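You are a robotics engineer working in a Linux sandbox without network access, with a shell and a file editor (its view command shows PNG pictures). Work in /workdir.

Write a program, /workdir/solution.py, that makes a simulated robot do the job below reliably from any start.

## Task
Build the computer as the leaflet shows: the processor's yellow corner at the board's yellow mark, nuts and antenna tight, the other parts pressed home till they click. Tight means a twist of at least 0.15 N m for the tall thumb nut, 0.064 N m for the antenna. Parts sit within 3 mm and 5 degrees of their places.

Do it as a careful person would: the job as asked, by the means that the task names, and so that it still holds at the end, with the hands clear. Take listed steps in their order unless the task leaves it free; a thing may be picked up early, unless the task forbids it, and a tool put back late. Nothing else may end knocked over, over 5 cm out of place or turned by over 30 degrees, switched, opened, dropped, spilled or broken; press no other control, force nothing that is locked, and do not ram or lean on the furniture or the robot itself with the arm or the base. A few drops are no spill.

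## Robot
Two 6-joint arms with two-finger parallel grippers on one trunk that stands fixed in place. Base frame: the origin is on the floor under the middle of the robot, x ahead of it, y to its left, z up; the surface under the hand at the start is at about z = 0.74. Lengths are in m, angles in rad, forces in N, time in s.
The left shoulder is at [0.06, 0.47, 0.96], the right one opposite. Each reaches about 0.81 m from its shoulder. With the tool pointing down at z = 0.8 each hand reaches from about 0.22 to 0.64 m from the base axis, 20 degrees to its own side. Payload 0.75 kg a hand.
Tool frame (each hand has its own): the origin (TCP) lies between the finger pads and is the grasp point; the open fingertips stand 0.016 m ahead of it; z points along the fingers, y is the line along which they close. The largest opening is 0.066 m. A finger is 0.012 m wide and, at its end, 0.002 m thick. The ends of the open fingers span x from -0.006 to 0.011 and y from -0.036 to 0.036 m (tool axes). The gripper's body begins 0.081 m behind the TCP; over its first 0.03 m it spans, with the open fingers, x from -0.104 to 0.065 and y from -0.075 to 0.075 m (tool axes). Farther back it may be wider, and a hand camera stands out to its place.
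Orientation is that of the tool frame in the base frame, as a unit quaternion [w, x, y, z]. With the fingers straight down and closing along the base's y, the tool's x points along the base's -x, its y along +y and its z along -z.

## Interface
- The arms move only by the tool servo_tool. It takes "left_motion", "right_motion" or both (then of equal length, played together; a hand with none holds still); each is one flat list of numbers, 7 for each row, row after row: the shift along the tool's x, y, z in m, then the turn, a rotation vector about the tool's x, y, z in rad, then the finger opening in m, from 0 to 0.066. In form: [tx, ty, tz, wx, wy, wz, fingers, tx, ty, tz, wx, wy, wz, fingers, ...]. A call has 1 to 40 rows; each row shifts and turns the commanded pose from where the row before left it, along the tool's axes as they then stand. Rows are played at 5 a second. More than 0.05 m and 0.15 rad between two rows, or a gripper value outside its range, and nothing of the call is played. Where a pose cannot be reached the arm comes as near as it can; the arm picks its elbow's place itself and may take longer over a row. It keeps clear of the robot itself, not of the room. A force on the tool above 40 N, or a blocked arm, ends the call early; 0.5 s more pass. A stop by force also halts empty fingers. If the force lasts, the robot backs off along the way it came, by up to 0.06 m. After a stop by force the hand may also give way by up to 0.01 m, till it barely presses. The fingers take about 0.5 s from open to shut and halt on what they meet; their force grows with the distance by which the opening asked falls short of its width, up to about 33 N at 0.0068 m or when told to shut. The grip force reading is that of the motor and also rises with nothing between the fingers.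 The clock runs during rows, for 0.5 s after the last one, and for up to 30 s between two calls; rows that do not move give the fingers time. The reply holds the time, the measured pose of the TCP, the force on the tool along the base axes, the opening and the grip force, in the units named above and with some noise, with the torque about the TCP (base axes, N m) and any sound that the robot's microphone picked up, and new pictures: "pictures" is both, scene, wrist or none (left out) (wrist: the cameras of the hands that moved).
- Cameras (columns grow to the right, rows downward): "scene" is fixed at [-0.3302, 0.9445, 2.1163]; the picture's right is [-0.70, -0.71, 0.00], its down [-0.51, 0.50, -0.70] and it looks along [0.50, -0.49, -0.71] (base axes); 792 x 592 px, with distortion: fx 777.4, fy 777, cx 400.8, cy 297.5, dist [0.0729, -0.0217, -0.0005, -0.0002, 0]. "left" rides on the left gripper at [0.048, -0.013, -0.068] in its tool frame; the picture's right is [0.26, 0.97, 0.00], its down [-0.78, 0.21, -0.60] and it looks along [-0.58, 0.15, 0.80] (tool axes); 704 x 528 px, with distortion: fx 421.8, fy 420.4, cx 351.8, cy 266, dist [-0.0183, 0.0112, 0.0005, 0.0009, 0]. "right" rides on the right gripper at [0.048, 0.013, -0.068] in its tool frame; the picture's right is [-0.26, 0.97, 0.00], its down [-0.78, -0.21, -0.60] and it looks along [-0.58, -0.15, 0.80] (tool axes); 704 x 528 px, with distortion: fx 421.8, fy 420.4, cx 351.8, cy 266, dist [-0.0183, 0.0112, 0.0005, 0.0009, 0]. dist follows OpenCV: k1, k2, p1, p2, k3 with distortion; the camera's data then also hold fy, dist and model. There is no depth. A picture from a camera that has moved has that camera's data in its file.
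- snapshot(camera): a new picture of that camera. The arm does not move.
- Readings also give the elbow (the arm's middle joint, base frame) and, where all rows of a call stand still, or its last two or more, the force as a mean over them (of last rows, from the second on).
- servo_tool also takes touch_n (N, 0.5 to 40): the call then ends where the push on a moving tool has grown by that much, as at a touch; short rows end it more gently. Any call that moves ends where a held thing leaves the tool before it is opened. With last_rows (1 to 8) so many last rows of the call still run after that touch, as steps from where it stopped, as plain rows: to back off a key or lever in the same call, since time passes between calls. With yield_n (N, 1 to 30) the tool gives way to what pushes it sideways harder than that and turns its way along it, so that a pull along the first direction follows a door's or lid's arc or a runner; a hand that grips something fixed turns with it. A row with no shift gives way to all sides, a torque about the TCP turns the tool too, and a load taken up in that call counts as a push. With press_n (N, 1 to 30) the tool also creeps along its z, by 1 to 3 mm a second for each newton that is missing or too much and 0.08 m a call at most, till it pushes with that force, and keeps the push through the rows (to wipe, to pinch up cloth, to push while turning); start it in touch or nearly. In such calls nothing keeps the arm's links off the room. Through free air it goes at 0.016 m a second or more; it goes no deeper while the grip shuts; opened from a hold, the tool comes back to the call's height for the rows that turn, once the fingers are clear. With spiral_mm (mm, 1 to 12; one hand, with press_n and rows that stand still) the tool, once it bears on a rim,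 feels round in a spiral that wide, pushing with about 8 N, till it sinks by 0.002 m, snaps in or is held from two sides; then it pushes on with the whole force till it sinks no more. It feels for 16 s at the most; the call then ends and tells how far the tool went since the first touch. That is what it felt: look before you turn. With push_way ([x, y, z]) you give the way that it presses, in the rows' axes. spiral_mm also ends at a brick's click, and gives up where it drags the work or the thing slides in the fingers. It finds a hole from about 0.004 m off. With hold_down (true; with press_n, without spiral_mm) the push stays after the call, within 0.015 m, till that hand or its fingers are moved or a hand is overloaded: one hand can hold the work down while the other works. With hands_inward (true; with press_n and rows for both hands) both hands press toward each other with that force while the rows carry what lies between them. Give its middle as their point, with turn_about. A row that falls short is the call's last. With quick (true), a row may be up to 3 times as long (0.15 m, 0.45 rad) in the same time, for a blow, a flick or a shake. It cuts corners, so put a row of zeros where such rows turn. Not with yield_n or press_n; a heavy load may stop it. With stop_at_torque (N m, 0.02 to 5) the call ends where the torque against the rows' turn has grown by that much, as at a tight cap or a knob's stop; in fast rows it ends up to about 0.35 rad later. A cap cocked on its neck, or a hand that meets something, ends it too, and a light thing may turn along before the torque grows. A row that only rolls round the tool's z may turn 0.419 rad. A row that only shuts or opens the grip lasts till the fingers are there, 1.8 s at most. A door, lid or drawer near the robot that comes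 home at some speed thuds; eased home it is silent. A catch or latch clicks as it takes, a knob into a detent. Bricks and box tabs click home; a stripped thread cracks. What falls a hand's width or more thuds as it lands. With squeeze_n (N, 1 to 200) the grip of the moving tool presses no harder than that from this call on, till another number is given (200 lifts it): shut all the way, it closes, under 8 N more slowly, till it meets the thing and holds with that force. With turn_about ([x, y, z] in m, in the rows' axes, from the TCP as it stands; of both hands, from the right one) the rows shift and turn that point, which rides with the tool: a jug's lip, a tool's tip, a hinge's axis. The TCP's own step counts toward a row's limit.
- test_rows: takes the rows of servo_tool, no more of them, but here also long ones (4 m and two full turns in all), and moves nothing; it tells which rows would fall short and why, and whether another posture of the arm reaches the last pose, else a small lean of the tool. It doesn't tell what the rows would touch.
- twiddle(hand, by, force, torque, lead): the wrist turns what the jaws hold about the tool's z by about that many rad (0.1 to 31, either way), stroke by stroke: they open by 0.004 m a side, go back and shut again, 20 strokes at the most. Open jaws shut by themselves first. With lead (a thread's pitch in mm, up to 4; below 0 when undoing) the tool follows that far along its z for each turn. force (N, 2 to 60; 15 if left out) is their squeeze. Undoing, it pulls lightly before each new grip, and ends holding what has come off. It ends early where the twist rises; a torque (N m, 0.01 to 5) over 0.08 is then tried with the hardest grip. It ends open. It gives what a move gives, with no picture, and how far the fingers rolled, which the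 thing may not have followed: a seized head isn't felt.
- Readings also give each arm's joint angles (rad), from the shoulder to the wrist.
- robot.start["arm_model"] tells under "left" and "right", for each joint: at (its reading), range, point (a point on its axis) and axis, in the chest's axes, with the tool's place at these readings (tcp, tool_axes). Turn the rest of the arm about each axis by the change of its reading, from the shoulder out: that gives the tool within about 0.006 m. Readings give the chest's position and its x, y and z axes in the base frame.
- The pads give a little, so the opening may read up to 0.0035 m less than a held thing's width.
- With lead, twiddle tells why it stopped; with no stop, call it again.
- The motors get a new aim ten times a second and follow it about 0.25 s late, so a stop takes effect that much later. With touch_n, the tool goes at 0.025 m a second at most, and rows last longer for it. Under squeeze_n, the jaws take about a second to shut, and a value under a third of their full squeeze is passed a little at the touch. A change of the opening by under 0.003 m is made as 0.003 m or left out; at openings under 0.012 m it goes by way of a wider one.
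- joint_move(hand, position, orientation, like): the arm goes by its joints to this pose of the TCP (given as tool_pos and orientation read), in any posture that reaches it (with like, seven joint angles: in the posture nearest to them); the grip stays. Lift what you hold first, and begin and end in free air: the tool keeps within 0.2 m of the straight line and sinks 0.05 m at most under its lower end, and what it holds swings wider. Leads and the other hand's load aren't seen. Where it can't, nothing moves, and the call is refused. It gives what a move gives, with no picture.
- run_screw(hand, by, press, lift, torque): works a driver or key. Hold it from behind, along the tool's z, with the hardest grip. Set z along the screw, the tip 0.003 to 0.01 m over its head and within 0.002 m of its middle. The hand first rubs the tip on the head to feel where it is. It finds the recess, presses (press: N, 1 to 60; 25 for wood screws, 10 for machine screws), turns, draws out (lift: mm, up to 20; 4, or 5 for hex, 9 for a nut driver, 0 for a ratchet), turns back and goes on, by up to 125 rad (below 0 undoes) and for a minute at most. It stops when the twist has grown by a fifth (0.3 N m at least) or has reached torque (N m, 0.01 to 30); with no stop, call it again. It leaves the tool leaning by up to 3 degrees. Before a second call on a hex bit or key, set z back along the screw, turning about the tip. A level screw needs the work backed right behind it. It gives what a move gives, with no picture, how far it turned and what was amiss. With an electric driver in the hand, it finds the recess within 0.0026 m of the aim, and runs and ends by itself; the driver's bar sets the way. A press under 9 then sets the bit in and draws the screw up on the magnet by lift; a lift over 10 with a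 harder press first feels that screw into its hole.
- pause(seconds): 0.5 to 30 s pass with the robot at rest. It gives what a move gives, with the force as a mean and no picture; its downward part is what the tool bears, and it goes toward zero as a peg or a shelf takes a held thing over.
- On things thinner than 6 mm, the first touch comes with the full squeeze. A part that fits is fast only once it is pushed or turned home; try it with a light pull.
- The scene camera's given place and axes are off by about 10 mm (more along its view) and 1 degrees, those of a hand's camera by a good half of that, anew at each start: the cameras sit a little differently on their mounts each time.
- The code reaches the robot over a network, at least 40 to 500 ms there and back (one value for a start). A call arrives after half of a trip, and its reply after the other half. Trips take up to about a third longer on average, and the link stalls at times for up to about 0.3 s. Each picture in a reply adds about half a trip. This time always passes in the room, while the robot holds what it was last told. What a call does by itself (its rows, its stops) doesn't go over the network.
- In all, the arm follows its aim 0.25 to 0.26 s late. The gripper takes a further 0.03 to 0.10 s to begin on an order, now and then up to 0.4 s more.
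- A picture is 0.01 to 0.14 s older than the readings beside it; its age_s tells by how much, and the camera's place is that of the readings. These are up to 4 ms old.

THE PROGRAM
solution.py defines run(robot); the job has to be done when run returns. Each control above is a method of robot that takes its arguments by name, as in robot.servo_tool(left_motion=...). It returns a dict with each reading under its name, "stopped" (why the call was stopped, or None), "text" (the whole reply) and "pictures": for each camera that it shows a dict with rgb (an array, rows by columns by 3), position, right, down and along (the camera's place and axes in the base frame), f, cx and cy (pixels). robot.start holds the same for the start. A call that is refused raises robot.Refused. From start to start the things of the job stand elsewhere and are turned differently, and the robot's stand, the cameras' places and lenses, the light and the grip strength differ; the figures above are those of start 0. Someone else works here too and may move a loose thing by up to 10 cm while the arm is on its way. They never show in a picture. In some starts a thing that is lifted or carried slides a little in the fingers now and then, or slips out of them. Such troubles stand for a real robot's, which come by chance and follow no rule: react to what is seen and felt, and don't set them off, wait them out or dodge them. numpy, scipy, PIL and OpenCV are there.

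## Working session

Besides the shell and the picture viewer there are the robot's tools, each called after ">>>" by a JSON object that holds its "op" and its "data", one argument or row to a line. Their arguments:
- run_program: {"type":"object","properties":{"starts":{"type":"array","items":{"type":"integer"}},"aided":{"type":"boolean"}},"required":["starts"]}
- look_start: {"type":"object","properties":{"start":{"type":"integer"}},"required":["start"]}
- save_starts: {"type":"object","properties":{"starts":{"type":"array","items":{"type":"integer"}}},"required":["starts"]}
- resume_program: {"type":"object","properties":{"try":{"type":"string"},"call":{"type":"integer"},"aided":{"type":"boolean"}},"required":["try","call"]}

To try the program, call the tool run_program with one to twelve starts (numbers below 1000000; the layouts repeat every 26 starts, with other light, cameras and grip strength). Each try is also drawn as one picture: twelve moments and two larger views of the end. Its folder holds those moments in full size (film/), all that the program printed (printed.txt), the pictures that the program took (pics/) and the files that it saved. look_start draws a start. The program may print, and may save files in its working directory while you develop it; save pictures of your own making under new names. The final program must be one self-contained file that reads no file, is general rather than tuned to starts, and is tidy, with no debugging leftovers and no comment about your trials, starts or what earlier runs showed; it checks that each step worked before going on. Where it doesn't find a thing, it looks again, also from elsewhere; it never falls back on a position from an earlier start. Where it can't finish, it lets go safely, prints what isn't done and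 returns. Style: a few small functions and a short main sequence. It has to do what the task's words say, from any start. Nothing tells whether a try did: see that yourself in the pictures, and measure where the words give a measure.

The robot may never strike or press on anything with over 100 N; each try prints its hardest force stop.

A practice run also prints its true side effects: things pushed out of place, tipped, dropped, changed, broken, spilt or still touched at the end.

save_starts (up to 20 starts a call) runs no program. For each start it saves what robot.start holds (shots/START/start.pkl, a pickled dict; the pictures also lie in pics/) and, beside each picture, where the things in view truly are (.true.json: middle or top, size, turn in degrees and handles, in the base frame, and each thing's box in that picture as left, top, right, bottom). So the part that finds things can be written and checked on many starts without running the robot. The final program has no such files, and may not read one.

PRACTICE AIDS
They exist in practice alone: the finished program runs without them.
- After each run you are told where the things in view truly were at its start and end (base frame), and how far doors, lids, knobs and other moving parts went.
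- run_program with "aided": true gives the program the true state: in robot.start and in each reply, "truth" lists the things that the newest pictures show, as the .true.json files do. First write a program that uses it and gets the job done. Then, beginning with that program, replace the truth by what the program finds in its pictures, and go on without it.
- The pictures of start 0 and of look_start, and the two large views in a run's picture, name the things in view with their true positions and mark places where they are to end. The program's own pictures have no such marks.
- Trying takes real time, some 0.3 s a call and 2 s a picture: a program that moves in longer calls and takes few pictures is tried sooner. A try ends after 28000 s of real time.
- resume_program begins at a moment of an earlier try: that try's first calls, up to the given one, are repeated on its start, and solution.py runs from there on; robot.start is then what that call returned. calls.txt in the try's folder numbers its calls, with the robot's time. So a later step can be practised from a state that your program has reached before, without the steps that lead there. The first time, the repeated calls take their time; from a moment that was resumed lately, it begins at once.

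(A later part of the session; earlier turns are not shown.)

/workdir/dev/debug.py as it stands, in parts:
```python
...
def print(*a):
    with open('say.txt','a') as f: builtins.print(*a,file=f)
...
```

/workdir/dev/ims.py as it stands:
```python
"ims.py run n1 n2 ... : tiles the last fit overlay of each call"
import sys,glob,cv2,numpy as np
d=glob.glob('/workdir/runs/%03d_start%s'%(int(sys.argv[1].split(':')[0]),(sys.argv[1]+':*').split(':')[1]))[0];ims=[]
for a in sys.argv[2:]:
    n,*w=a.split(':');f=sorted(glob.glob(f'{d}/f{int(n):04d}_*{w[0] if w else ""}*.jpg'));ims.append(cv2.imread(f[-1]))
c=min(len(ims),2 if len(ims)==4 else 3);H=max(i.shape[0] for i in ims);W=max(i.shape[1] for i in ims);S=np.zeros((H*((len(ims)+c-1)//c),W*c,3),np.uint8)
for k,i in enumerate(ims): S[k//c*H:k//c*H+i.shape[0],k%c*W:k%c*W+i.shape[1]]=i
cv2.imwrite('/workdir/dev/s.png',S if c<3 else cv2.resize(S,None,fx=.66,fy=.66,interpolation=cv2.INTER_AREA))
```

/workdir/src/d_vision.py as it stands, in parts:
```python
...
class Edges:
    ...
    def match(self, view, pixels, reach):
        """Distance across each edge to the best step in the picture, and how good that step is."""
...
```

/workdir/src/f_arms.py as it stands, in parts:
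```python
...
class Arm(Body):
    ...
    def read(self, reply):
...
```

```bash
cd /workdir && cat src/b_* src/c_*; cat dev/debug.py dev/xa.py dev/xb.py dev/xc.py dev/make.py
```

```text
# ---------------------------------------------------------------- shapes

DULL, OUTLINED, SHARP = range(3)


class Solid:
    """A convex piece between two rings of corners (mm), with a colour. Pictures show none of its edges, its outline or all."""

    def __init__(self, lower, upper, colour, look=SHARP):
        lower, upper = np.array(lower, float) * MM, np.array(upper, float) * MM
        n = len(lower)
        ring, after = np.arange(n), (np.arange(n) + 1) % n
        self.corners, self.colour, self.look = np.r_[lower, upper], np.array(colour, float), look
        sides = np.cross(upper[after] - lower, upper - lower[after])
        caps = [np.cross(c - c[0], c[after] - c[0]).sum(0) for c in (lower, upper)]
        normals = np.r_[sides, caps]
        middles = np.r_[(lower + upper + lower[after] + upper[after]) / 4, [lower.mean(0), upper.mean(0)]]
        normals *= np.sign(np.sum(normals * (middles - self.corners.mean(0)), 1))[:, None]
        self.normals = normals / norm(normals, axis=1)[:, None]
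        self.offsets = np.sum(self.normals * middles, 1)
        self.edges = self.corners[np.r_[np.c_[ring, after], np.c_[ring, after] + n, np.c_[after, after + n]]]
        self.edge_faces = np.r_[np.c_[ring, ring * 0 + n], np.c_[ring, ring * 0 + n + 1], np.c_[ring, after]]

    def placed(self, T):
        twin = copy.copy(self)
        twin.corners, twin.edges, twin.normals = apply(T, self.corners), apply(T, self.edges), self.normals @ T[:3, :3].T
        twin.offsets = self.offsets + twin.normals @ T[:3, 3]
        return twin


def prism(outline, z, colour, taper=1.0, look=SHARP):
    outline = np.array(outline, float)
    top = outline.mean(0) + (outline - outline.mean(0)) * taper
    return Solid([(*p, z[0]) for p in outline], [(*p, z[1]) for p in top], colour, look)


def box(x, y, z, colour, look=SHARP):
    """Each extent is a pair (from, to), or a half size about zero."""
    x, y = [(-e, e) if np.isscalar(e) else e for e in (x, y)]
    return prism([(x[0], y[0]), (x[1], y[0]), (x[1], y[1]), (x[0], y[1])], z, colour, look=look)


def post(x, y, radius, z, colour, taper=1.0, sides=20, look=SHARP):
    a = np.arange(sides) * 2 * np.pi / sides
    return prism(np.c_[x + radius * np.cos(a), y + radius * np.sin(a)], z, colour, taper, look)


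def frame(x, y, inner, outer, z, colour, floor=None):
    """Four walls round a pocket, whose bottom may have a colour of its own."""
    (a, b), (c, d) = inner, outer
    pieces = [((-c, -a), (-d, d)), ((a, c), (-d, d)), ((-a, a), (-d, -b)), ((-a, a), (b, d))]
    walls = [box(np.add(u, x), np.add(v, y), z, colour) for u, v in pieces]
    return walls + ([box((x - a, x + a), (y - b, y + b), (z[0], z[1] - 2.5), floor, DULL)] if floor else [])


def pierced(x, radius, half, z, colour, sides=16):
    """A plate with a round hole in its middle."""
    a = np.arange(sides + 1) * 2 * np.pi / sides
    rays = np.c_[np.cos(a), np.sin(a)]
    inner, outer = rays * radius + (x, 0), rays / np.abs(rays).max(1)[:, None] * half + (x, 0)
    return [prism([inner[k], outer[k], outer[k + 1], inner[k + 1]], z, colour) for k in range(sides)]


class Shape:
    """Solids that move together."""

    def __init__(self, solids):
        self.solids = solids
        self.first_face = first = np.cumsum([0] + [len(s.normals) for s in solids])[:-1]
        self.corners = np.concatenate([s.corners for s in solids])
        self.first_corner = np.cumsum([0] + [len(s.corners) for s in solids])[:-1]
        self.normals = np.concatenate([s.normals for s in solids])
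        self.offsets = np.concatenate([s.offsets for s in solids])
        self.edges = np.concatenate([s.edges for s in solids])
        self.edge_faces = np.concatenate([s.edge_faces + k for s, k in zip(solids, first)])
        a, b = self.normals[self.edge_faces.T]
        self.looks = np.minimum(np.concatenate([[s.look] * len(s.edges) for s in solids]), np.where(np.sum(a * b, 1) > 0.8, OUTLINED, SHARP))
        self.low, self.high = self.corners.min(0), self.corners.max(0)

    def distance(self, points):
        """How far points lie outside the shape, at least."""
        beyond = points @ self.normals.T - self.offsets
        return np.maximum.reduceat(beyond, self.first_face, 1).min(1)


# ---------------------------------------------------------------- the kit (mm; x away from the robot, y left)

TABLE, GREEN, GOLD, CREAM = (160, 192, 218), (50, 112, 76), (182, 155, 65), (235, 238, 225)
RED, WHITE, GREY, BLUE = (160, 58, 52), (215, 222, 222), (175, 190, 197), (53, 102, 175)
YELLOW, TRAY, CAGE, STEEL = (215, 190, 68), (78, 82, 88), (140, 150, 160), (195, 198, 200)
BLACK, BRASS, COPPER, ORANGE = (50, 53, 58), (115, 95, 35), (120, 72, 45), (185, 108, 55)
TEAL, PURPLE, SHROUD, DARK = (50, 145, 157), (112, 70, 175), (75, 82, 93), (22, 24, 26)
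ALLOY = (160, 163, 163)
DECK, PCB, STUD = 10.5, 20.0, 46.0


def tint(colour, factor):
    return tuple(np.multiply(colour, factor))


def slot(x, y, inner, outer, colour):
    return frame(x, y, inner, outer, (PCB, PCB + 6.8), colour, tint(colour, 0.5))


def board():
    solids = [box((-169.4, 79.2), (-181.4, 117.2), (3, DECK), TRAY), box((-162.6, 72.4), (-118.3, 109.6), (PCB - 0.3, PCB), GREEN),
              *frame(0, 0, (21, 21), (25, 25), (PCB, 25.5), CREAM), box(21, 21, (PCB, 22.6), tint(CREAM, 0.85)),
              box(18, 18, (22.6, 22.7), GOLD), prism([(-18.7, 35.2), (-35.2, 35.2), (-35.2, 18.7)], (PCB, PCB + 0.1), YELLOW),
              *slot(-90, 20, (2.6, 45.1), (4.55, 48.4), GREY), *slot(-150, 35, (2.6, 17.6), (4.55, 20.9), BLUE),
              *frame(-122, -96.1, (31.5, 11.7), (35, 13.9), (PCB, 22.5), BLACK),
              *frame(-80.1, -155, (2.8, 6.5), (7.9, 12), (DECK, 22.5), STEEL, DARK),
              post(-140.1, -155, 5.85, (DECK, 20.6), BRASS, sides=6), post(-140.1, -155, 2.85, (20.6, 27.8), BRASS)]
    for s in (-1, 1):
        solids += slot(-2.1, 58 * s, (66, 2.55), (69.3, 4.55), WHITE) + slot(-2.1, 81 * s, (66, 2.55), (69.3, 4.55), RED)
        solids += [post(STUD * s, 0, 4.95, (PCB, 28), tint(GREEN, 0.8)), post(STUD * s, 0, 4.95, (28, 28.1), STEEL),
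                   post(STUD * s, 0, 3, (28.1, 42), STEEL)]
        solids += frame(19.9, -151.4 + 15.5 * s, (35.6, 4.6), (41.9, 12), (DECK, 32.7), CAGE, DARK)
    return solids + [box((-22, 61.8), (-155, -147.8), (DECK, 32.7), CAGE)]


def processor():
    return [box(18, 18, (0, 1.5), GOLD, DULL), box(20, 20, (1.5, 2.75), GREEN), box(16.6, 16.6, (2.75, 5.4), GREEN, DULL),
            box(16.6, 16.6, (5.4, 5.5), ALLOY), prism([(-14.9, 14.9), (-4.6, 14.9), (-14.9, 4.6)], (6, 6.05), YELLOW)]


def pedestal():
    return [box(25, 25, (0, 3.8), TRAY), box(12, 12, (3.8, 16), tint(TRAY, 0.7), DULL)]


def cooler():
    solids = [box(28, 28, (0, 5.2), COPPER), box(26, 26, (5.2, 5.7), tint(COPPER, 0.5), DULL)]
    solids += [box(28, (y - 0.75, y + 0.75), (5.2, 28), ALLOY, SHARP if abs(y) > 22 else DULL) for y in np.linspace(-27.25, 27.25, 15)]
    for s in (-1, 1):
        solids += pierced(STUD * s, 3.9, (10, 11), (0, 3), ALLOY) + [box((28 * s, 36 * s), 11, (0, 3), ALLOY)]
    return solids


def nut():
    return [post(0, 0, 5.95, (0, 29.3), BLACK), post(0, 0, 10.45, (29.3, 39.1), BLACK), post(0, 0, 10.45, (39.1, 40), BLACK, 0.91),
            post(0, 0, 3.2, (40, 40.05), DARK)]


def fan():
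    return [box(28, 28, (0, 15.5), BLACK), post(0, 0, 23, (15.5, 16), ORANGE, look=DULL)]


def memory(colour):
    labels = [box((5 * s, 55 * s), 3.6, (20.3, 27.2), BLACK) for s in (-1, 1)]
    return [box(64.5, 0.8, (0, 6), GOLD), box(66.2, 3.45, (6, 36), colour)] + labels


def drive():
    return [box(35, 4, (0, 100), TEAL)]


def flash():
    plug = 12.5
    return [box(2.25, 6, (0, plug), STEEL), box(4.2, 9.2, (plug, 52), YELLOW)]


def antenna():
    collar, knee, rod = 12.3, 53, 6.7
    return [post(0, 0, 7.3, (0, collar), BRASS), post(0, 0, rod, (collar, knee), BLACK),
            post(0, 0, rod, (knee, 93), BLACK, 0.6)]


def heat_sink():
    base, fin = 6, 1.05
    fins = [box(31, (y - fin, y + fin), (base, 16), PURPLE) for y in np.linspace(fin - 11, 11 - fin, 5)]
    return fins + [box(31, 11, (0, base), PURPLE), box(30, 10, (base, 14), tint(PURPLE, 0.4), DULL)]


def graphics_card():
    fans = [post(0, 0, 29, (0, 0.05), DARK, sides=28).placed(shift(-0.0258, 0.038 * s, 0.0395) @ turn(Y, -np.pi / 2)) for s in (-1, 1)]
    return fans + [box(0.8, 44, (0, 7), GOLD), box(0.9, 80, (7, 75), tint(GREEN, 0.5)), box((-25.8, -1), 78.8, (9.3, 71.3), SHROUD)]


def sound_card():
    return [box(0.8, 17, (0, 7), GOLD), box(1.1, 50, (7, 55.7), BLUE, OUTLINED), box(3.7, 34.5, (9.5, 47.3), BLUE, OUTLINED)]


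def rack(x, y, height):
    return [box(x, y, (0, height), TRAY)]


def memory_rack():
    return rack(75, 75, 20)


def drive_rack():
    return rack(43, 50, 22)


def holder():
    return rack(18, 55, 15)


def card_rack():
    return rack(55, 90, 26)


def trunk():
    """The room that the robot keeps its hands out of."""
    return [box((-300, 160), 600, (600, 810), DARK, DULL)] + [post(60, y, 115, (810, 1000), DARK, sides=12, look=DULL) for y in (-470, 470)]


def hand(gap):
    """Fingers, rail, cameras and wrist in the tool frame."""
    def strut(tip, knee, y, z):
        rings = ((tip, (0, 1.8), 17.6), (knee, y, z))
        return [[(x[0], y[0], z), (x[0], y[1], z), (x[1], y[1], z), (x[1], y[0], z)] for x, y, z in rings]

    pieces = [(*strut((8.5, 2), (19.55, 9.95), (4.9, 27), -39), SHARP), (*strut((-1.3, 3), (-25, -9.3), (6.4, 23.5), -48), SHARP)]
    for knuckle in ([(19, -36.5), (25, -45), (27.5, -51), (27, -57), (21, -60), (10, -42)],
                    [(-22, -40), (-30, -51), (-30, -57), (-21, -60), (-8, -46)], [(-21, -58), (21, -58), (21, -82), (-21, -82)]):
        pieces.append(([(x, 5, z) for x, z in knuckle], [(x, 25, z) for x, z in knuckle], DULL))
    fingers = [Solid(*(np.array([a, b]) + (0, gap / MM / 2, 0)) * (1, s, 1), DARK, look) for a, b, look in pieces for s in (-1, 1)]
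    body = [((-30, 24), 75, (-115, -81)), ((-104, -30), 25, (-160, -96)), ((-35, 35), 35, (-215, -115)), ((24, 62), 25, (-100, -86))]
    return fingers + [box(*extents, DARK, DULL) for extents in body]
import pickle, time, traceback
np.set_printoptions(precision=3, suppress=True, linewidth=200)
def F(x): return x
import builtins
def print(*a):
    with open('say.txt','a') as f: builtins.print(*a,file=f)
def tell(*a): print(*a);builtins.print(*a)
class DBG: calls=0; log=[]; fits=[]; steer=False; fit=True; t0=time.process_time(); shots=0; clock=0; say=True; truth={}
def DEBUG_SAY(*a):
    if DBG.say: print('   .',*[round(float(x),4) if isinstance(x,(float,np.floating)) else x for x in a])
def DEBUG_STEER(arm,e):
    if DBG.steer: print('   steer',(e[:3]*1e3).round(1),(e[3:]/DEG).round(1),((arm.q-getattr(arm,'q0',arm.q))*1e3).round(),(arm.lag*1e3).round());arm.q0=arm.q
def DEBUG_CALL(desk,name,args,reply):
    DBG.calls+=1;DBG.clock=reply.get('clock');DBG.shots+=len(reply.get('pictures') or {})
    known=('clock','left_','right_','left joints','right joints','chest')
    extra=[l for l in reply['text'].split('\n') if l and not l.startswith(known)]
    DBG.truth.update({(x['name'],tuple(x['centre'])):(DBG.calls,x) for x in things(reply)});extra=[l for l in extra if not l.startswith(('truth','stops so far')) and l!='heard: fake click' and l!=reply['stopped']]
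    if extra or reply['stopped']: print('  !',DBG.calls,name,{k:v for k,v in args.items() if 'motion' not in k},reply['stopped'],extra)
    DBG.log.append(dict(n=DBG.calls,name=name,args=args,r={k:v for k,v in reply.items() if k!='pictures'},q=[a.q for a in desk.arms],lag=[a.lag for a in desk.arms],err=[a.errors for a in desk.arms]))
def DEBUG(view,scene,body,share,count,u):
    if not hasattr(view,'n'): view.n=DBG.calls
    if DBG.fit: print('   .','fit',view.n,view.camera.name,body.name,round(share,2),count,'u',round(norm(u),1),(twist_of(inv(body.pose())@scene[0][1])/np.repeat([MM,DEG],3)).round(1))
    DBG.fits.append(dict(n=view.n,cam=view.camera.name,name=body.name,T=view.T,B=scene[0][1],share=share,count=count))
    if getattr(DBG,'draw',True):
        im=np.clip(view.rgb[...,::-1],0,255).astype(np.uint8).copy();e=Edges(view,scene,5,1500)
        if e.count:
            px,_=e.flow(view,inv(view.T)@scene[0][1]);d,g=e.match(view,px,2.5)
            for p,dd,gg in zip(px,d,g): cv2.circle(im,tuple(int(v) for v in np.round(p*16)),12,(0,255,255) if gg>.4 and abs(dd)<.8 else (255,0,255) if gg>.4 else (0,0,255),-1,cv2.LINE_AA,4)
        cv2.putText(im,f'{view.n} {view.camera.name} {body.name} {share:.2f} {count}',(4,520),0,.6,(0,255,0),2)
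        cv2.imwrite(f'f{view.n:04d}_{len(DBG.fits):03d}_{body.name.replace(" ","_")}.jpg',im,[1,88])
def dump(): pickle.dump(dict(log=DBG.log,fits=DBG.fits),open('log.pkl','wb'));tell('calls',DBG.calls,'pictures',DBG.shots,'clock',DBG.clock,'cpu',round(time.process_time()-DBG.t0))
def keep(desk,tag=''):
    B=desk.bodies;plain=lambda v:v is None or isinstance(v,(int,float,bool,np.ndarray,np.floating))
    skip=('section','depth','height','width','turns','sign','lie','twist','clicks')
    st=dict(start=DBG.start,calls=DBG.calls,cov=desk.cov,gains={B.index(k):v for k,v in desk.gains.items()},
      bodies=[(b.parent and B.index(b.parent),{k:v for k,v in vars(b).items() if plain(v) and k not in skip and k not in('parent','shape')}) for b in B])
    for b,(p,d) in zip(B,st['bodies']):
        if getattr(b,'origin',None): d['origin']=(B.index(b.origin[0]),b.origin[1])
    pickle.dump(st,open(f'k{DBG.calls}.pkl','wb'));print('== kept',DBG.calls,tag,'t',DBG.clock)
def restore(robot):
    import base64,zlib,types
    now=np.abs([np.array(robot.start[a+'_joint angles'])[[0,1,3,4,5,6]] for a in ('left','right')])
    st=min([pickle.loads(zlib.decompress(base64.b85decode(x))) for x in STATE],key=lambda st:norm(now-np.abs([d['q'] for p,d in st['bodies'] if 'q' in d])))
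    DBG.start=st['start'];DBG.calls=st['calls']+(st['calls']==62)
    desk=Desk(types.SimpleNamespace(start=st['start']));desk.robot=robot;B=desk.bodies;desk.cov=np.pad(st['cov'],(0,len(desk.cov)-len(st['cov'])));desk.gains={B[k]:v for k,v in st['gains'].items()}
    for b,(p,d) in zip(B,st['bodies']): b.parent=None if p is None else B[p];vars(b).update(d)
    for b in desk.parts:
        if b.origin is not None: b.origin=(B[b.origin[0]],b.origin[1]) if isinstance(b.origin,tuple) else (desk.top,b.origin)
    for a in desk.arms: a.shape=Shape(hand(a.gap));desk.lenses[a.camera]=View({**st['start']['pictures'][a.name],'rgb':np.zeros((528,704,3))},np.eye(4))
    return desk
def begin(robot):
    DBG.start={**{k:v for k,v in robot.start.items() if k!='truth'},'pictures':{c:{k:v for k,v in p.items() if k!='rgb'} for c,p in robot.start['pictures'].items()}}
def show(T): return (twist_of(T)/np.repeat([MM,DEG],3)).round(1)
def st(tag,arm): print(tag,'#',DBG.calls,'p',(arm.pose()[:3,3]*1e3).round(1),'lag',(arm.lag*1e3).round(),'F',arm.force,'gap',round(arm.gap*1e3,1))
def DEBUG_SNAP(r): DBG.calls+=1;return r
def things(r):
    t=r.get('truth') or [];return t['things'] if isinstance(t,dict) else t
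def true_of(desk,part):
    c=apply(part.pose(),(part.shape.low+part.shape.high)/2);g=[x for n,x in DBG.truth.values() if part.name.split()[-1] in x['name'] and n>=DBG.calls-1]
    if not g: return '',''
    x=min(g,key=lambda x:norm(c-x['centre']));return 'true z %.0f'%(x['foot_top_z'][0]*1e3-740),((c-x['centre'])*1e3).round(1),x['tilt']
def DEBUG_SEEN(part,seat,before,shares): print('  >',DBG.calls,show(before),show(offset(part)),np.round(shares,2),'F',part.arm.force,*true_of(part.world,part))
def DEBUG_KEEP(desk,tag,part=None):
    if part and tag=='placed' and getattr(part,'told',0): return
    if part and tag=='placed': part.told=1
    keep(desk,tag+' '+(part.name if part else ''))
def census(desk,truth):
    out=[]
    for p in desk.parts:
        if not p.known(): out.append(p.name[:4]+':?');continue
        c=apply(p.pose(),(p.shape.low+p.shape.high)/2);x=min([x for x in truth if p.name in x['name']] or truth,key=lambda x:norm(c-x['centre']))
        out.append('%.0f/%.0f'%(norm((c-x['centre'])[:2])*1e3,wrap(yaw_of(p.pose())-(x['yaw']+90)*DEG,2*np.pi/(p.turns or 360))/DEG))
    return ' '.join(out)
def DEBUG_TELL(*a): tell(DBG.calls,*a)
def build(desk):
    for part in desk.parts:
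        DEBUG_SAY("=====", part.name)
        try: persist(desk, install, part)
        except (Failed, Hopeless) as e:
            tell('SKIP',part.name,e)
            if part in desk.parts[:2]: raise
            persist(desk,hands_off,desk)
def run(robot):
    desk=restore(robot)
    build(desk)
    for arm in desk.arms: park(arm)
def run(robot):
    desk=restore(robot)
    part=[p for p in desk.parts if not p.done][0]
    try: persist(desk,install,part)
    except (Failed,Hopeless) as e: tell('stop',e)
    persist(desk,hands_off,desk)
"make.py [experiment.py ...] [state.pkl ...]: writes solution.py from src, the debug hooks and an experiment"
import sys,os,base64,zlib
src=''.join(open('/workdir/src/'+f).read() for f in sorted(os.listdir('/workdir/src')) if f.endswith('.py'))
a=src.index('# ----')
src=src[:a]+open('/workdir/dev/debug.py').read()+src[a:]+'\nSTATE=[]\n'
for f in sys.argv[1:]: src+='\nSTATE+=[%r]\n'%base64.b85encode(zlib.compress(open(f,'rb').read())) if f.endswith('.pkl') else '\n'+open(f).read()
src+='''
_run=run
def run(robot):
    try:
        if not STATE: begin(robot)
        _run(robot)
    except Exception: print(traceback.format_exc());tell(traceback.format_exc()[-300:])
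    finally: dump()
'''
open('/workdir/solution.py','w').write(src)
```

```bash
cd /workdir && cat dev/say.sh; bash dev/say.sh 046 57 885 960 200 | head -120; python3 dev/ims.py 046:57 904:sound 906:sound 920:sound
```

```text
# say.sh RUN START FROM TO [width] : the log between two calls
d=$(ls -d /workdir/runs/$(printf %03d $((10#$1)))_start${2}* | head -1)
awk -v a=${3:-0} -v b=${4:-99999} '{ if ($2=="fit") n=$3; else if ($1==">"||$1=="!") n=$2; else if ($2=="#") n=$3; else if ($3=="#") n=$4; else if ($2=="kept") n=$3; if (n+0>=a && n+0<=b) print }' $d/say.txt | cut -c1-${5:-170}
   . fit 885 right card rack 0.76 289 u 0.8 [-0.   0.1  0.1  0.   0.   0.1]
   . fit 885 right sound card 0.7 136 u 1.2 [ 0.1 -0.3 -0.   0.4 -0.2  0.8]
   . at grip [-1.1  0.8  1.3 -0.3 -0.1  0. ]
shut # 896 p [ 602.7 -289.9  795.7] lag [-0.  5. -2. -1.  3.  3.] F [0.2 0.5 2.9] gap 7.2
haul # 897 p [ 600.6 -290.6  800.5] lag [ -1. -39.  -1.   2.  -1.   5.] F [16.8  6.  -5.4] gap 7.2
haul # 898 p [ 603.5 -289.3  810.3] lag [ -2. -35.   0.   2.  -1.   8.] F [24.7  6.6 -4.3] gap 7.2
haul # 899 p [ 602.3 -289.8  816.8] lag [ -1. -33. -14.  -2.  15.  10.] F [ 6.9  3.  -6.5] gap 7.0
haul # 900 p [ 600.7 -290.1  830.9] lag [ -1. -36. -11.  -3.   2.  10.] F [-2.1 -0.6 -7.4] gap 7.0
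== kept 900 picked sound card t 1688.8
   . right travel [0.247 0.086 0.841] spare 0.004 4
   . watch 20
   . left travel [0.355 0.208 0.952] spare 0.007 1
   . left travel [0.355 0.208 0.952] spare 0.007 1
   . fit 904 left board 0.69 900 u 1.6 [-1.7  0.3 -0.3  0.1  0.1 -0.1]
   . fit 904 right board 0.56 716 u 3.1 [-0.2  1.  -0.9  0.   0.2 -0.1]
   . fit 904 left board 0.7 900 u 0.9 [-1.7  0.4 -0.2  0.1 -0.1  0. ]
   . fit 904 right board 0.54 716 u 3.2 [ 1.8  1.3 -0.8 -0.   0.2 -0. ]
   . fit 904 left sound card 0.16 105 u 2.2 [ 0.5 -1.6 -1.3 -1.9 -0.1 -1.1]
   . fit 904 right sound card 0.83 233 u 3.0 [-0.4 -3.8 -1.5 -4.  -0.1 -0.5]
   . fit 904 left sound card 0.31 105 u 0.9 [ 0.3  0.8 -4.4 -0.6 -0.2 -0.1]
   . fit 904 right sound card 0.82 242 u 1.7 [-0.3 -7.1  1.1 -6.8 -0.8 -1. ]
  > 904 [ 1.  -4.4 30.3 -0.7 -1.  -0.1] [ 0.9 -9.6 29.  -4.7 -1.3 -0.5] 0.83 F [0.8 1.1 3.5] true z 44 [5.7 3.3 1.9] 2
   . fit 906 left board 0.68 900 u 1.0 [ 0.2  0.2  0.1  0.  -0.1  0.1]
   . fit 906 right board 0.43 437 u 1.0 [-0.2  0.1  0.1  0.   0.  -0. ]
   . fit 906 left board 0.68 900 u 0.9 [ 0.2  0.2  0.1  0.  -0.1  0.1]
   . fit 906 right board 0.43 437 u 1.1 [-0.2  0.1  0.1  0.   0.   0. ]
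   . fit 906 left sound card 0.11 95 u 0.4 [ 0.   0.  -0.2 -0.   0.1 -0. ]
   . fit 906 right sound card 0.64 233 u 1.3 [ 0.3 -0.7  0.3 -0.4 -0.5 -0.2]
   . fit 906 left sound card 0.3 95 u 0.9 [-0.1  4.3 -3.5  3.3  0.2  0.5]
   . fit 906 right sound card 0.64 243 u 1.0 [ 1.1 -0.9  0.5 -0.6 -1.4 -0.3]
  > 906 [-0.7 -1.   9.5 -0.4 -0.1  0.4] [ 0.5 -1.8  9.9 -1.  -1.5  0. ] 0.64 F [ 5.1 14.8 -1.1] true z 24 [6.1 2.1 2.8] 3
   . fit 911 left board 0.68 900 u 0.8 [ 0.2  0.1  0.   0.  -0.   0. ]
   . fit 911 right board 0.44 399 u 0.5 [-0.1  0.1  0.   0.   0.  -0. ]
   . fit 911 left board 0.68 900 u 0.7 [ 0.2  0.1  0.   0.  -0.   0. ]
   . fit 911 right board 0.44 400 u 0.6 [-0.1  0.1  0.   0.   0.  -0. ]
   . fit 911 left sound card 0.09 95 u 0.6 [ 0.1  0.3 -0.5  0.2  0.  -0. ]
   . fit 911 right sound card 0.75 223 u 0.5 [ 0.  -0.1 -0.   0.1 -0.1 -0.1]
   . fit 911 left sound card 0.27 98 u 1.1 [-0.6  6.5 -4.3  4.9  0.6 -0. ]
   . fit 911 right sound card 0.68 239 u 0.7 [ 0.  -0.3 -0.2  2.4 -0.   0.2]
  > 911 [-0.2 -0.4 10.2  0.2  0.  -0.2] [ 0.1 -0.1 10.4  0.3 -0.1 -0.3] 0.75 F [ 1.6  2.4 -2.9] true z 23 [6.5 2.1 2.4] 5
   . fit 917 left board 0.68 900 u 0.8 [-0.1  0.2 -0.   0.  -0.   0.1]
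   . fit 917 right board 0.43 444 u 1.0 [ 0.2  0.1 -0.1  0.  -0.  -0.1]
   . fit 917 left board 0.68 900 u 0.5 [-0.1  0.2 -0.   0.  -0.   0.1]
   . fit 917 right board 0.43 444 u 1.1 [ 0.2  0.1 -0.1  0.  -0.  -0.1]
   . fit 917 left sound card 0.11 91 u 0.4 [ 0.1  0.  -0.2 -0.   0.  -0.1]
   . fit 917 right sound card 0.67 205 u 1.2 [-0.4  0.3 -0.1  0.3  0.2 -0.3]
   . fit 917 left sound card 0.29 77 u 1.3 [-0.3  5.7 -5.5  6.3  0.3  0.1]
   . fit 917 right sound card 0.66 233 u 0.7 [-0.2 -0.2 -1.8  1.9  0.2 -0. ]
  > 917 [ 1.2  1.1 10.5  0.5 -0.5  0.3] [ 1.   0.9  8.8  2.4 -0.3  0.5] 0.66 F [ -5.2 -20.8  16.7] true z 20 [6.2 2.1 1.7] 7
  ! 918 servo_tool {'press_n': 9, 'spiral_mm': 2.0, 'push_way': [0.259374569534861, -0.017178051381597247, 0.9656240196004514]} None ['the right tool went since the first touch: [-0.0009, -0.0009, -0.
   . fit 920 left board 0.69 900 u 0.8 [-0.2 -0.1 -0.   0.  -0.  -0. ]
   . fit 920 right board 0.43 395 u 1.1 [-0.  -0.2  0.   0.   0.   0. ]
   . fit 920 left board 0.69 900 u 0.5 [-0.2 -0.1 -0.   0.  -0.  -0. ]
   . fit 920 right board 0.43 395 u 1.1 [ 0.  -0.2  0.   0.   0.   0. ]
   . fit 920 left sound card 0.12 86 u 0.3 [ 0.   0.6 -0.4  0.2  0.   0.1]
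   . fit 920 right sound card 0.58 260 u 2.1 [-0.1 -1.6  1.5 -0.5 -0.2 -0.9]
   . fit 920 left sound card 0.37 81 u 1.2 [-0.4 10.4 -3.4  9.8  0.4 -0.4]
   . fit 920 right sound card 0.64 243 u 1.9 [ 1.4 -0.7  0.5 -0.7 -0.9  0.8]
  > 920 [ 0.1 -0.6  7.7  2.1 -0.3  1.2] [ 0.9  9.3  5.  11.2 -0.8  1.6] 0.64 F [-0.6 -1.9  8.9] true z 15 [ 6.8  5.1 -1.6] 11
press 5 # 921 p [248.2  89.2 818.8] lag [-0. 27. -2. -1.  8.  2.] F [ -4.5 -16.6  13.5] gap 7.0
press 11 # 922 p [248.7  87.7 818. ] lag [-0. 43.  0. -1.  3.  5.] F [ -6.3 -16.6  19.2] gap 7.0
press 17 # 923 p [249.1  87.2 817.5] lag [ 0. 58.  3. -1.  3.  3.] F [ 3.   7.8 31.7] gap 7.2
press 22 # 924 p [249.1  87.2 817.6] lag [-0. 71.  8. -3.  1.  5.] F [ -8.4 -23.9  29.1] gap 7.2
  ! 925 servo_tool {} stopped in row 4 (right hand): the force on the tool passed its limit at 40 N (the readings are from after the stop); the commanded pose is now the measured one []
press 27 # 925 p [248.8  87.1 817.2] lag [0. 0. 0. 0. 0. 0.] F [-2.6 -9.5 -1.1] gap 7.2
  ! 926 servo_tool {} stopped in row 24 (right hand): the force on the tool passed its limit at 40 N (the readings are from after the stop); the commanded pose is now the measured one []
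press 32 # 926 p [249.   87.  817.2] lag [0. 0. 0. 0. 0. 0.] F [-4.1 -9.5 -0.9] gap 7.0
   . fit 928 left board 0.7 900 u 0.8 [-0.2  0.  -0.   0.  -0.  -0. ]
   . fit 928 right board 0.46 466 u 0.6 [ 0.2 -0.4 -0.1 -0.  -0.  -0. ]
   . fit 928 left board 0.7 900 u 0.5 [-0.3  0.  -0.   0.  -0.  -0. ]
   . fit 928 right board 0.46 466 u 0.6 [ 0.2 -0.4 -0.1 -0.  -0.  -0. ]
   . fit 928 left sound card 0.04 86 u 0.1 [-0.   0.1 -0.   0.   0.   0. ]
   . fit 928 right sound card 0.42 249 u 3.3 [ 0.3  0.4  0.1  0.4  0.  -1.2]
   . fit 928 left sound card 0.26 101 u 1.6 [-0.5  8.7  1.8 11.5  0.6 -0.8]
   . fit 928 right sound card 0.55 244 u 1.6 [-0.9  7.2  5.   8.1  0.9 -0.3]
  > 928 [ 1.3 -1.9  7.1 -0.3 -0.1  0.1] [ 0.3  5.7 12.8  7.9  0.8 -0.1] 0.55 F [ 3.1  7.6 -6.2] true z 20 [5.6 6.1 2.5] 12
928 mishap the right arm does not reach its aim
== kept 928 mishap  t 1762.4
   . left travel [0.3  0.46 1.02] spare 0.007 1
   . right travel [0.247 0.087 0.841] spare 0.0055 1
   . right travel [0.247 0.087 0.841] spare 0.0057 2
   . right travel [0.247 0.087 0.841] spare 0.0055 2
938 mishap the right arm does not get through
== kept 938 mishap  t 1792.5
   . right travel [0.247 0.087 0.841] spare 0.0055 2
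   . right travel [0.247 0.087 0.841] spare 0.0055 2
   . right travel [0.247 0.087 0.841] spare 0.0059 2
946 mishap the right arm does not get through
== kept 946 mishap  t 1817.1
   . right travel [0.247 0.087 0.841] spare 0.0055 2
   . right travel [0.247 0.087 0.841] spare 0.0056 2
   . right travel [0.247 0.087 0.841] spare 0.0055 2
954 mishap the right arm does not get through
== kept 954 mishap  t 1842.3
   . right travel [0.247 0.087 0.841] spare 0.0055 2
   . right travel [0.247 0.087 0.841] spare 0.0055 2
   . right travel [0.247 0.087 0.841] spare 0.0055 2
962 mishap the right arm does not get through
```

View /workdir/dev/s.png

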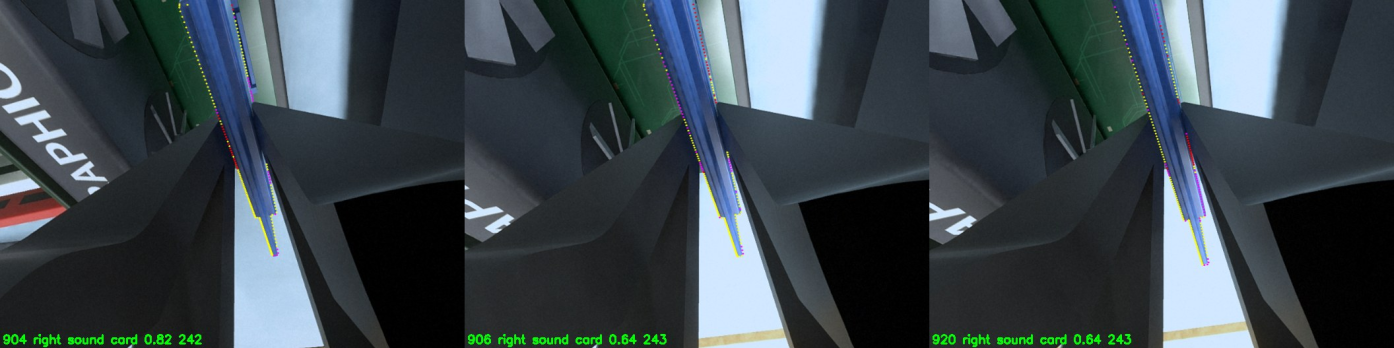

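```bash
cd /workdir && ls runs/046_start57/ | grep -E 'f0904|f0906|f0920'; cat dev/ims.py; python3 - <<'E'
import cv2,glob,numpy as np
fs=sorted(glob.glob('/workdir/runs/046_start57/f0904*sound*'))
a=cv2.imread(fs[0]);b=cv2.imread(fs[2])
cv2.imwrite('/workdir/dev/s.png',np.hstack([a,b])[:, :1400])
E
```

```text
f0904_528_board.jpg
f0904_529_board.jpg
f0904_530_board.jpg
f0904_531_board.jpg
f0904_532_sound_card.jpg
f0904_533_sound_card.jpg
f0904_534_sound_card.jpg
f0904_535_sound_card.jpg
f0906_536_board.jpg
f0906_537_board.jpg
f0906_538_board.jpg
f0906_539_board.jpg
f0906_540_sound_card.jpg
f0906_541_sound_card.jpg
f0906_542_sound_card.jpg
f0906_543_sound_card.jpg
f0920_560_board.jpg
f0920_561_board.jpg
f0920_562_board.jpg
f0920_563_board.jpg
f0920_564_sound_card.jpg
f0920_565_sound_card.jpg
f0920_566_sound_card.jpg
f0920_567_sound_card.jpg
"ims.py run n1 n2 ... : tiles the last fit overlay of each call"
import sys,glob,cv2,numpy as np
d=glob.glob('/workdir/runs/%03d_start%s'%(int(sys.argv[1].split(':')[0]),(sys.argv[1]+':*').split(':')[1]))[0];ims=[]
for a in sys.argv[2:]:
    n,*w=a.split(':');f=sorted(glob.glob(f'{d}/f{int(n):04d}_*{w[0] if w else ""}*.jpg'));ims.append(cv2.imread(f[-1]))
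c=min(len(ims),2 if len(ims)==4 else 3);H=max(i.shape[0] for i in ims);W=max(i.shape[1] for i in ims);S=np.zeros((H*((len(ims)+c-1)//c),W*c,3),np.uint8)
for k,i in enumerate(ims): S[k//c*H:k//c*H+i.shape[0],k%c*W:k%c*W+i.shape[1]]=i
cv2.imwrite('/workdir/dev/s.png',S if c<3 else cv2.resize(S,None,fx=.66,fy=.66,interpolation=cv2.INTER_AREA))
```

View /workdir/dev/s.png

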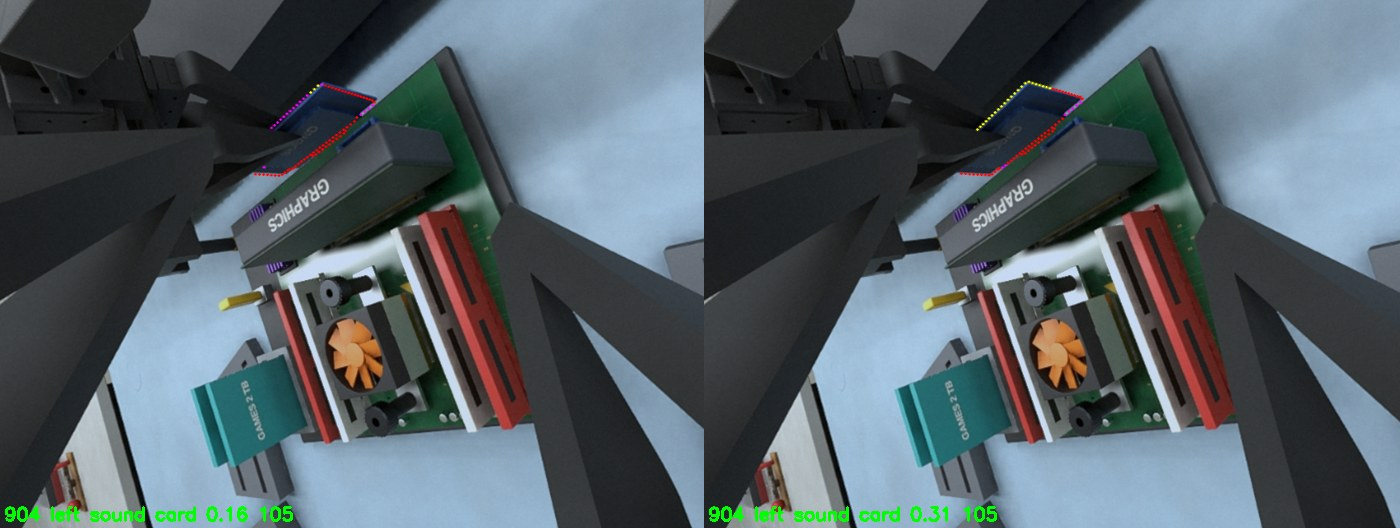

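```bash
cd /workdir && ls runs/046_start57/pics | tail -40 | head -20; python3 - <<'E'
import cv2,glob,numpy as np
fs=sorted(glob.glob('/workdir/runs/046_start57/f0904*sound*'))
a=cv2.imread(fs[0])[50:220,220:430];b=cv2.imread(sorted(glob.glob('/workdir/runs/046_start57/f0906*sound*'))[0])[50:220,220:430]
g=lambda a:np.clip(cv2.resize(a,None,fx=3.3,fy=3.3,interpolation=cv2.INTER_CUBIC)*2.0,0,255).astype(np.uint8)
cv2.imwrite('/workdir/dev/s.png',np.hstack([g(a),g(b)])[:, :1400])
E
```

```text
916_right.json
916_right.png
925_left.json
925_left.png
925_right.json
925_right.png
929_right.json
929_right.png
931_right.json
931_right.png
948_right.json
948_right.png
950_right.json
950_right.png
952_right.json
952_right.png
971_left.json
971_left.png
971_right.json
971_right.png
```

View /workdir/dev/s.png

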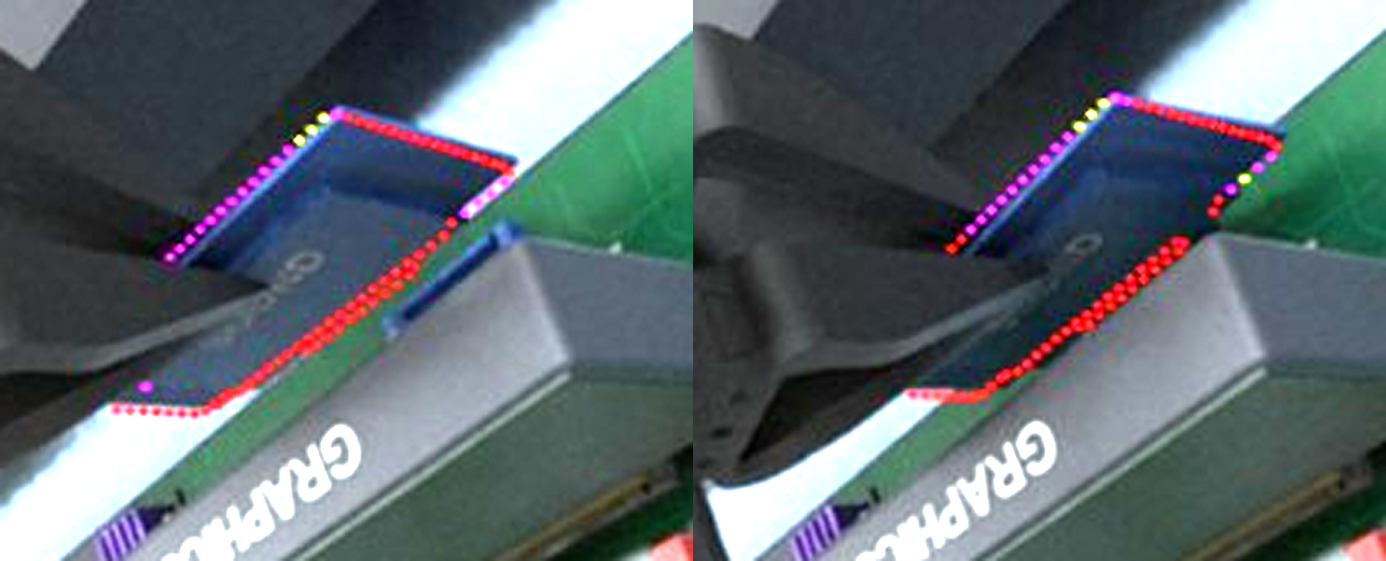

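View /workdir/start0/pics/000_scene.png

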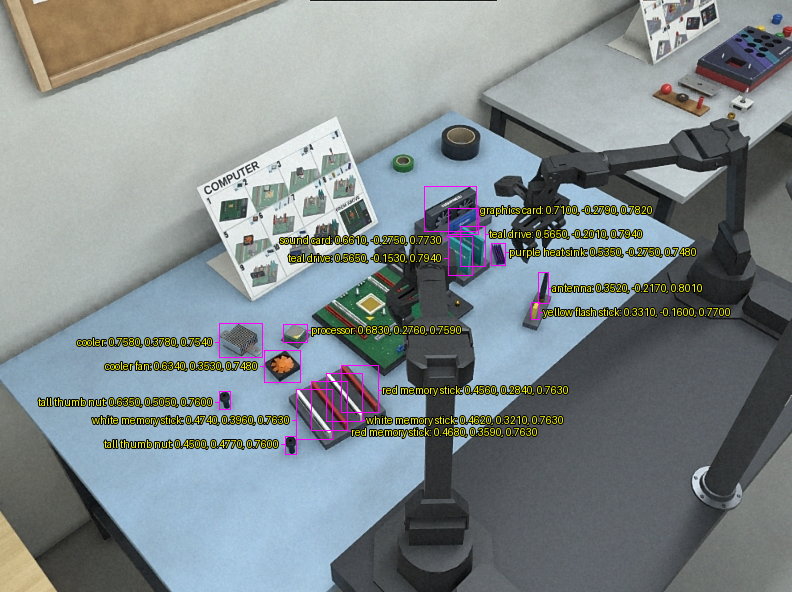

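```bash
cd /workdir && ls runs | sed 's/_.*//' | uniq -c | tail -12; cat > dev/wstats.py <<'E'
import sys,glob,re,numpy as np,collections
W=collections.defaultdict(list);P=collections.defaultdict(list)
for d in sorted(sum([glob.glob('/workdir/runs/%03d_start*'%int(r)) for r in sys.argv[1:]],[])):
    try: L=open(d+'/say.txt').read().split('\n')
    except: continue
    part=None;first=True;fits=[];last=None;n=0
    for l in L:
        if '=====' in l:
            part=l.split('===== ')[1];first=True;fits=[];n=0;rec=None
        m=re.match(r'   \. fit (\d+) (left|right) (.*?) ([\d.]+) (\d+) u',l)
        if m and m[3]==part: fits.append((int(m[1]),m[2],float(m[4]),int(m[5])))
        if l.startswith('  >') and part:
            c=int(l.split()[1]);v=re.findall(r'\[([^\]]*)\]',l);last=np.array(v[1].split(),float);n+=1
            if first:
                f=[x for x in fits if x[0]==c]
                if f:
                    w=[x for x in f if x[1]==f[0][1]]
                    rec=[max(x[2] for x in w),w[0][3],0,d[-11:]];W[part].append(rec)
                first=False
            if rec: rec[2]=n
        if l.startswith('press 5 ') and last is not None: P[part].append((np.hypot(*last[:2]),np.hypot(*last[3:5]),d[-11:]))
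for k,v in W.items():
    s=np.array([x[:3] for x in v]);print('%-20s n=%d share pct10/50 %.2f %.2f count min/med %d %d; poor:'%(k,len(v),*np.percentile(s[:,0],[10,50]),s[:,1].min(),np.median(s[:,1])),[(x[3],x[0],x[2]) for x in v if x[0]<.4][:6],'median inspects',np.median(s[:,2]))
for k,v in P.items():
    print('%-20s aside'%k,sorted([round(x[0],1) for x in v])[-5:],'tilt',sorted([round(x[1],1) for x in v])[-5:])
E
python3 dev/wstats.py 40 41 42 43 44 45 46
```

```text
     12 035
      1 036
      1 037
      1 038
      1 039
      1 040
      1 041
      1 042
     12 043
      1 044
      1 045
     12 046
graphics card        n=22 share pct10/50 0.59 0.67 count min/med 540 624; poor: [] median inspects 5.0
sound card           n=22 share pct10/50 0.32 0.64 count min/med 74 119; poor: [('043_start86', 0.38, 6), ('043_start91', 0.23, 8), ('046_start57', 0.31, 6), ('046_start58', 0.31, 6), ('046_start61', 0.39, 5)] median inspects 6.0
processor            n=24 share pct10/50 0.58 0.69 count min/med 109 140; poor: [] median inspects 6.0
cooler               n=21 share pct10/50 0.66 0.72 count min/med 321 433; poor: [] median inspects 7.0
thumb nut            n=41 share pct10/50 0.53 0.73 count min/med 42 84; poor: [('046_start57', 0.29, 4)] median inspects 4.0
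fan                  n=21 share pct10/50 0.69 0.79 count min/med 113 135; poor: [] median inspects 5.0
white memory stick   n=42 share pct10/50 0.70 0.73 count min/med 275 324; poor: [] median inspects 5.0
red memory stick     n=42 share pct10/50 0.68 0.74 count min/med 227 329; poor: [] median inspects 5.0
drive                n=42 share pct10/50 0.75 0.89 count min/med 92 146; poor: [] median inspects 7.0
flash stick          n=21 share pct10/50 0.35 0.78 count min/med 55 61; poor: [('043_start84', 0.32, 6), ('043_start89', 0.33, 6), ('043_start92', 0.35, 7)] median inspects 6.0
heat sink            n=21 share pct10/50 0.50 0.66 count min/med 168 214; poor: [] median inspects 5.0
antenna              n=21 share pct10/50 0.26 0.45 count min/med 83 119; poor: [('043_start80', 0.35, 4), ('043_start84', 0.38, 4), ('043_start86', 0.32, 4), ('043_start91', 0.27, 4), ('043_start92', 0.36, 4), ('046_start43', 0.31, 4)] median inspects 4.0
graphics card        aside [np.float64(1.1), np.float64(1.3), np.float64(1.5), np.float64(1.6), np.float64(2.8)] tilt [np.float64(0.5), np.float64(0.5), np.float64(0.6), np.float64(1.3), np.float64(1.3)]
sound card           aside [np.float64(0.9), np.float64(1.1), np.float64(1.3), np.float64(2.2), np.float64(9.3)] tilt [np.float64(0.9), np.float64(1.1), np.float64(1.3), np.float64(1.9), np.float64(11.2)]
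processor            aside [np.float64(1.1), np.float64(1.2), np.float64(1.3), np.float64(1.4), np.float64(1.4)] tilt [np.float64(0.8), np.float64(0.8), np.float64(0.9), np.float64(0.9), np.float64(1.0)]
cooler               aside [np.float64(1.3), np.float64(1.4), np.float64(1.4), np.float64(1.5), np.float64(1.8)] tilt [np.float64(0.5), np.float64(0.5), np.float64(0.5), np.float64(0.6), np.float64(0.6)]
fan                  aside [np.float64(0.6), np.float64(0.6), np.float64(0.7), np.float64(0.7), np.float64(3.7)] tilt [np.float64(0.3), np.float64(0.3), np.float64(0.4), np.float64(0.4), np.float64(0.7)]
white memory stick   aside [np.float64(0.6), np.float64(0.8), np.float64(1.1), np.float64(2.1), np.float64(4.3)] tilt [np.float64(0.6), np.float64(0.7), np.float64(0.8), np.float64(1.1), np.float64(1.7)]
red memory stick     aside [np.float64(0.6), np.float64(0.6), np.float64(0.7), np.float64(0.9), np.float64(1.0)] tilt [np.float64(0.5), np.float64(0.6), np.float64(0.6), np.float64(0.9), np.float64(1.0)]
drive                aside [np.float64(0.9), np.float64(0.9), np.float64(1.2), np.float64(1.3), np.float64(1.9)] tilt [np.float64(0.6), np.float64(0.8), np.float64(0.9), np.float64(0.9), np.float64(1.1)]
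flash stick          aside [np.float64(0.6), np.float64(0.7), np.float64(0.7), np.float64(0.8), np.float64(1.1)] tilt [np.float64(0.5), np.float64(0.6), np.float64(0.7), np.float64(0.8), np.float64(1.0)]
heat sink            aside [np.float64(0.7), np.float64(0.8), np.float64(0.8), np.float64(0.8), np.float64(1.1)] tilt [np.float64(0.3), np.float64(0.3), np.float64(0.4), np.float64(0.5), np.float64(0.7)]
```

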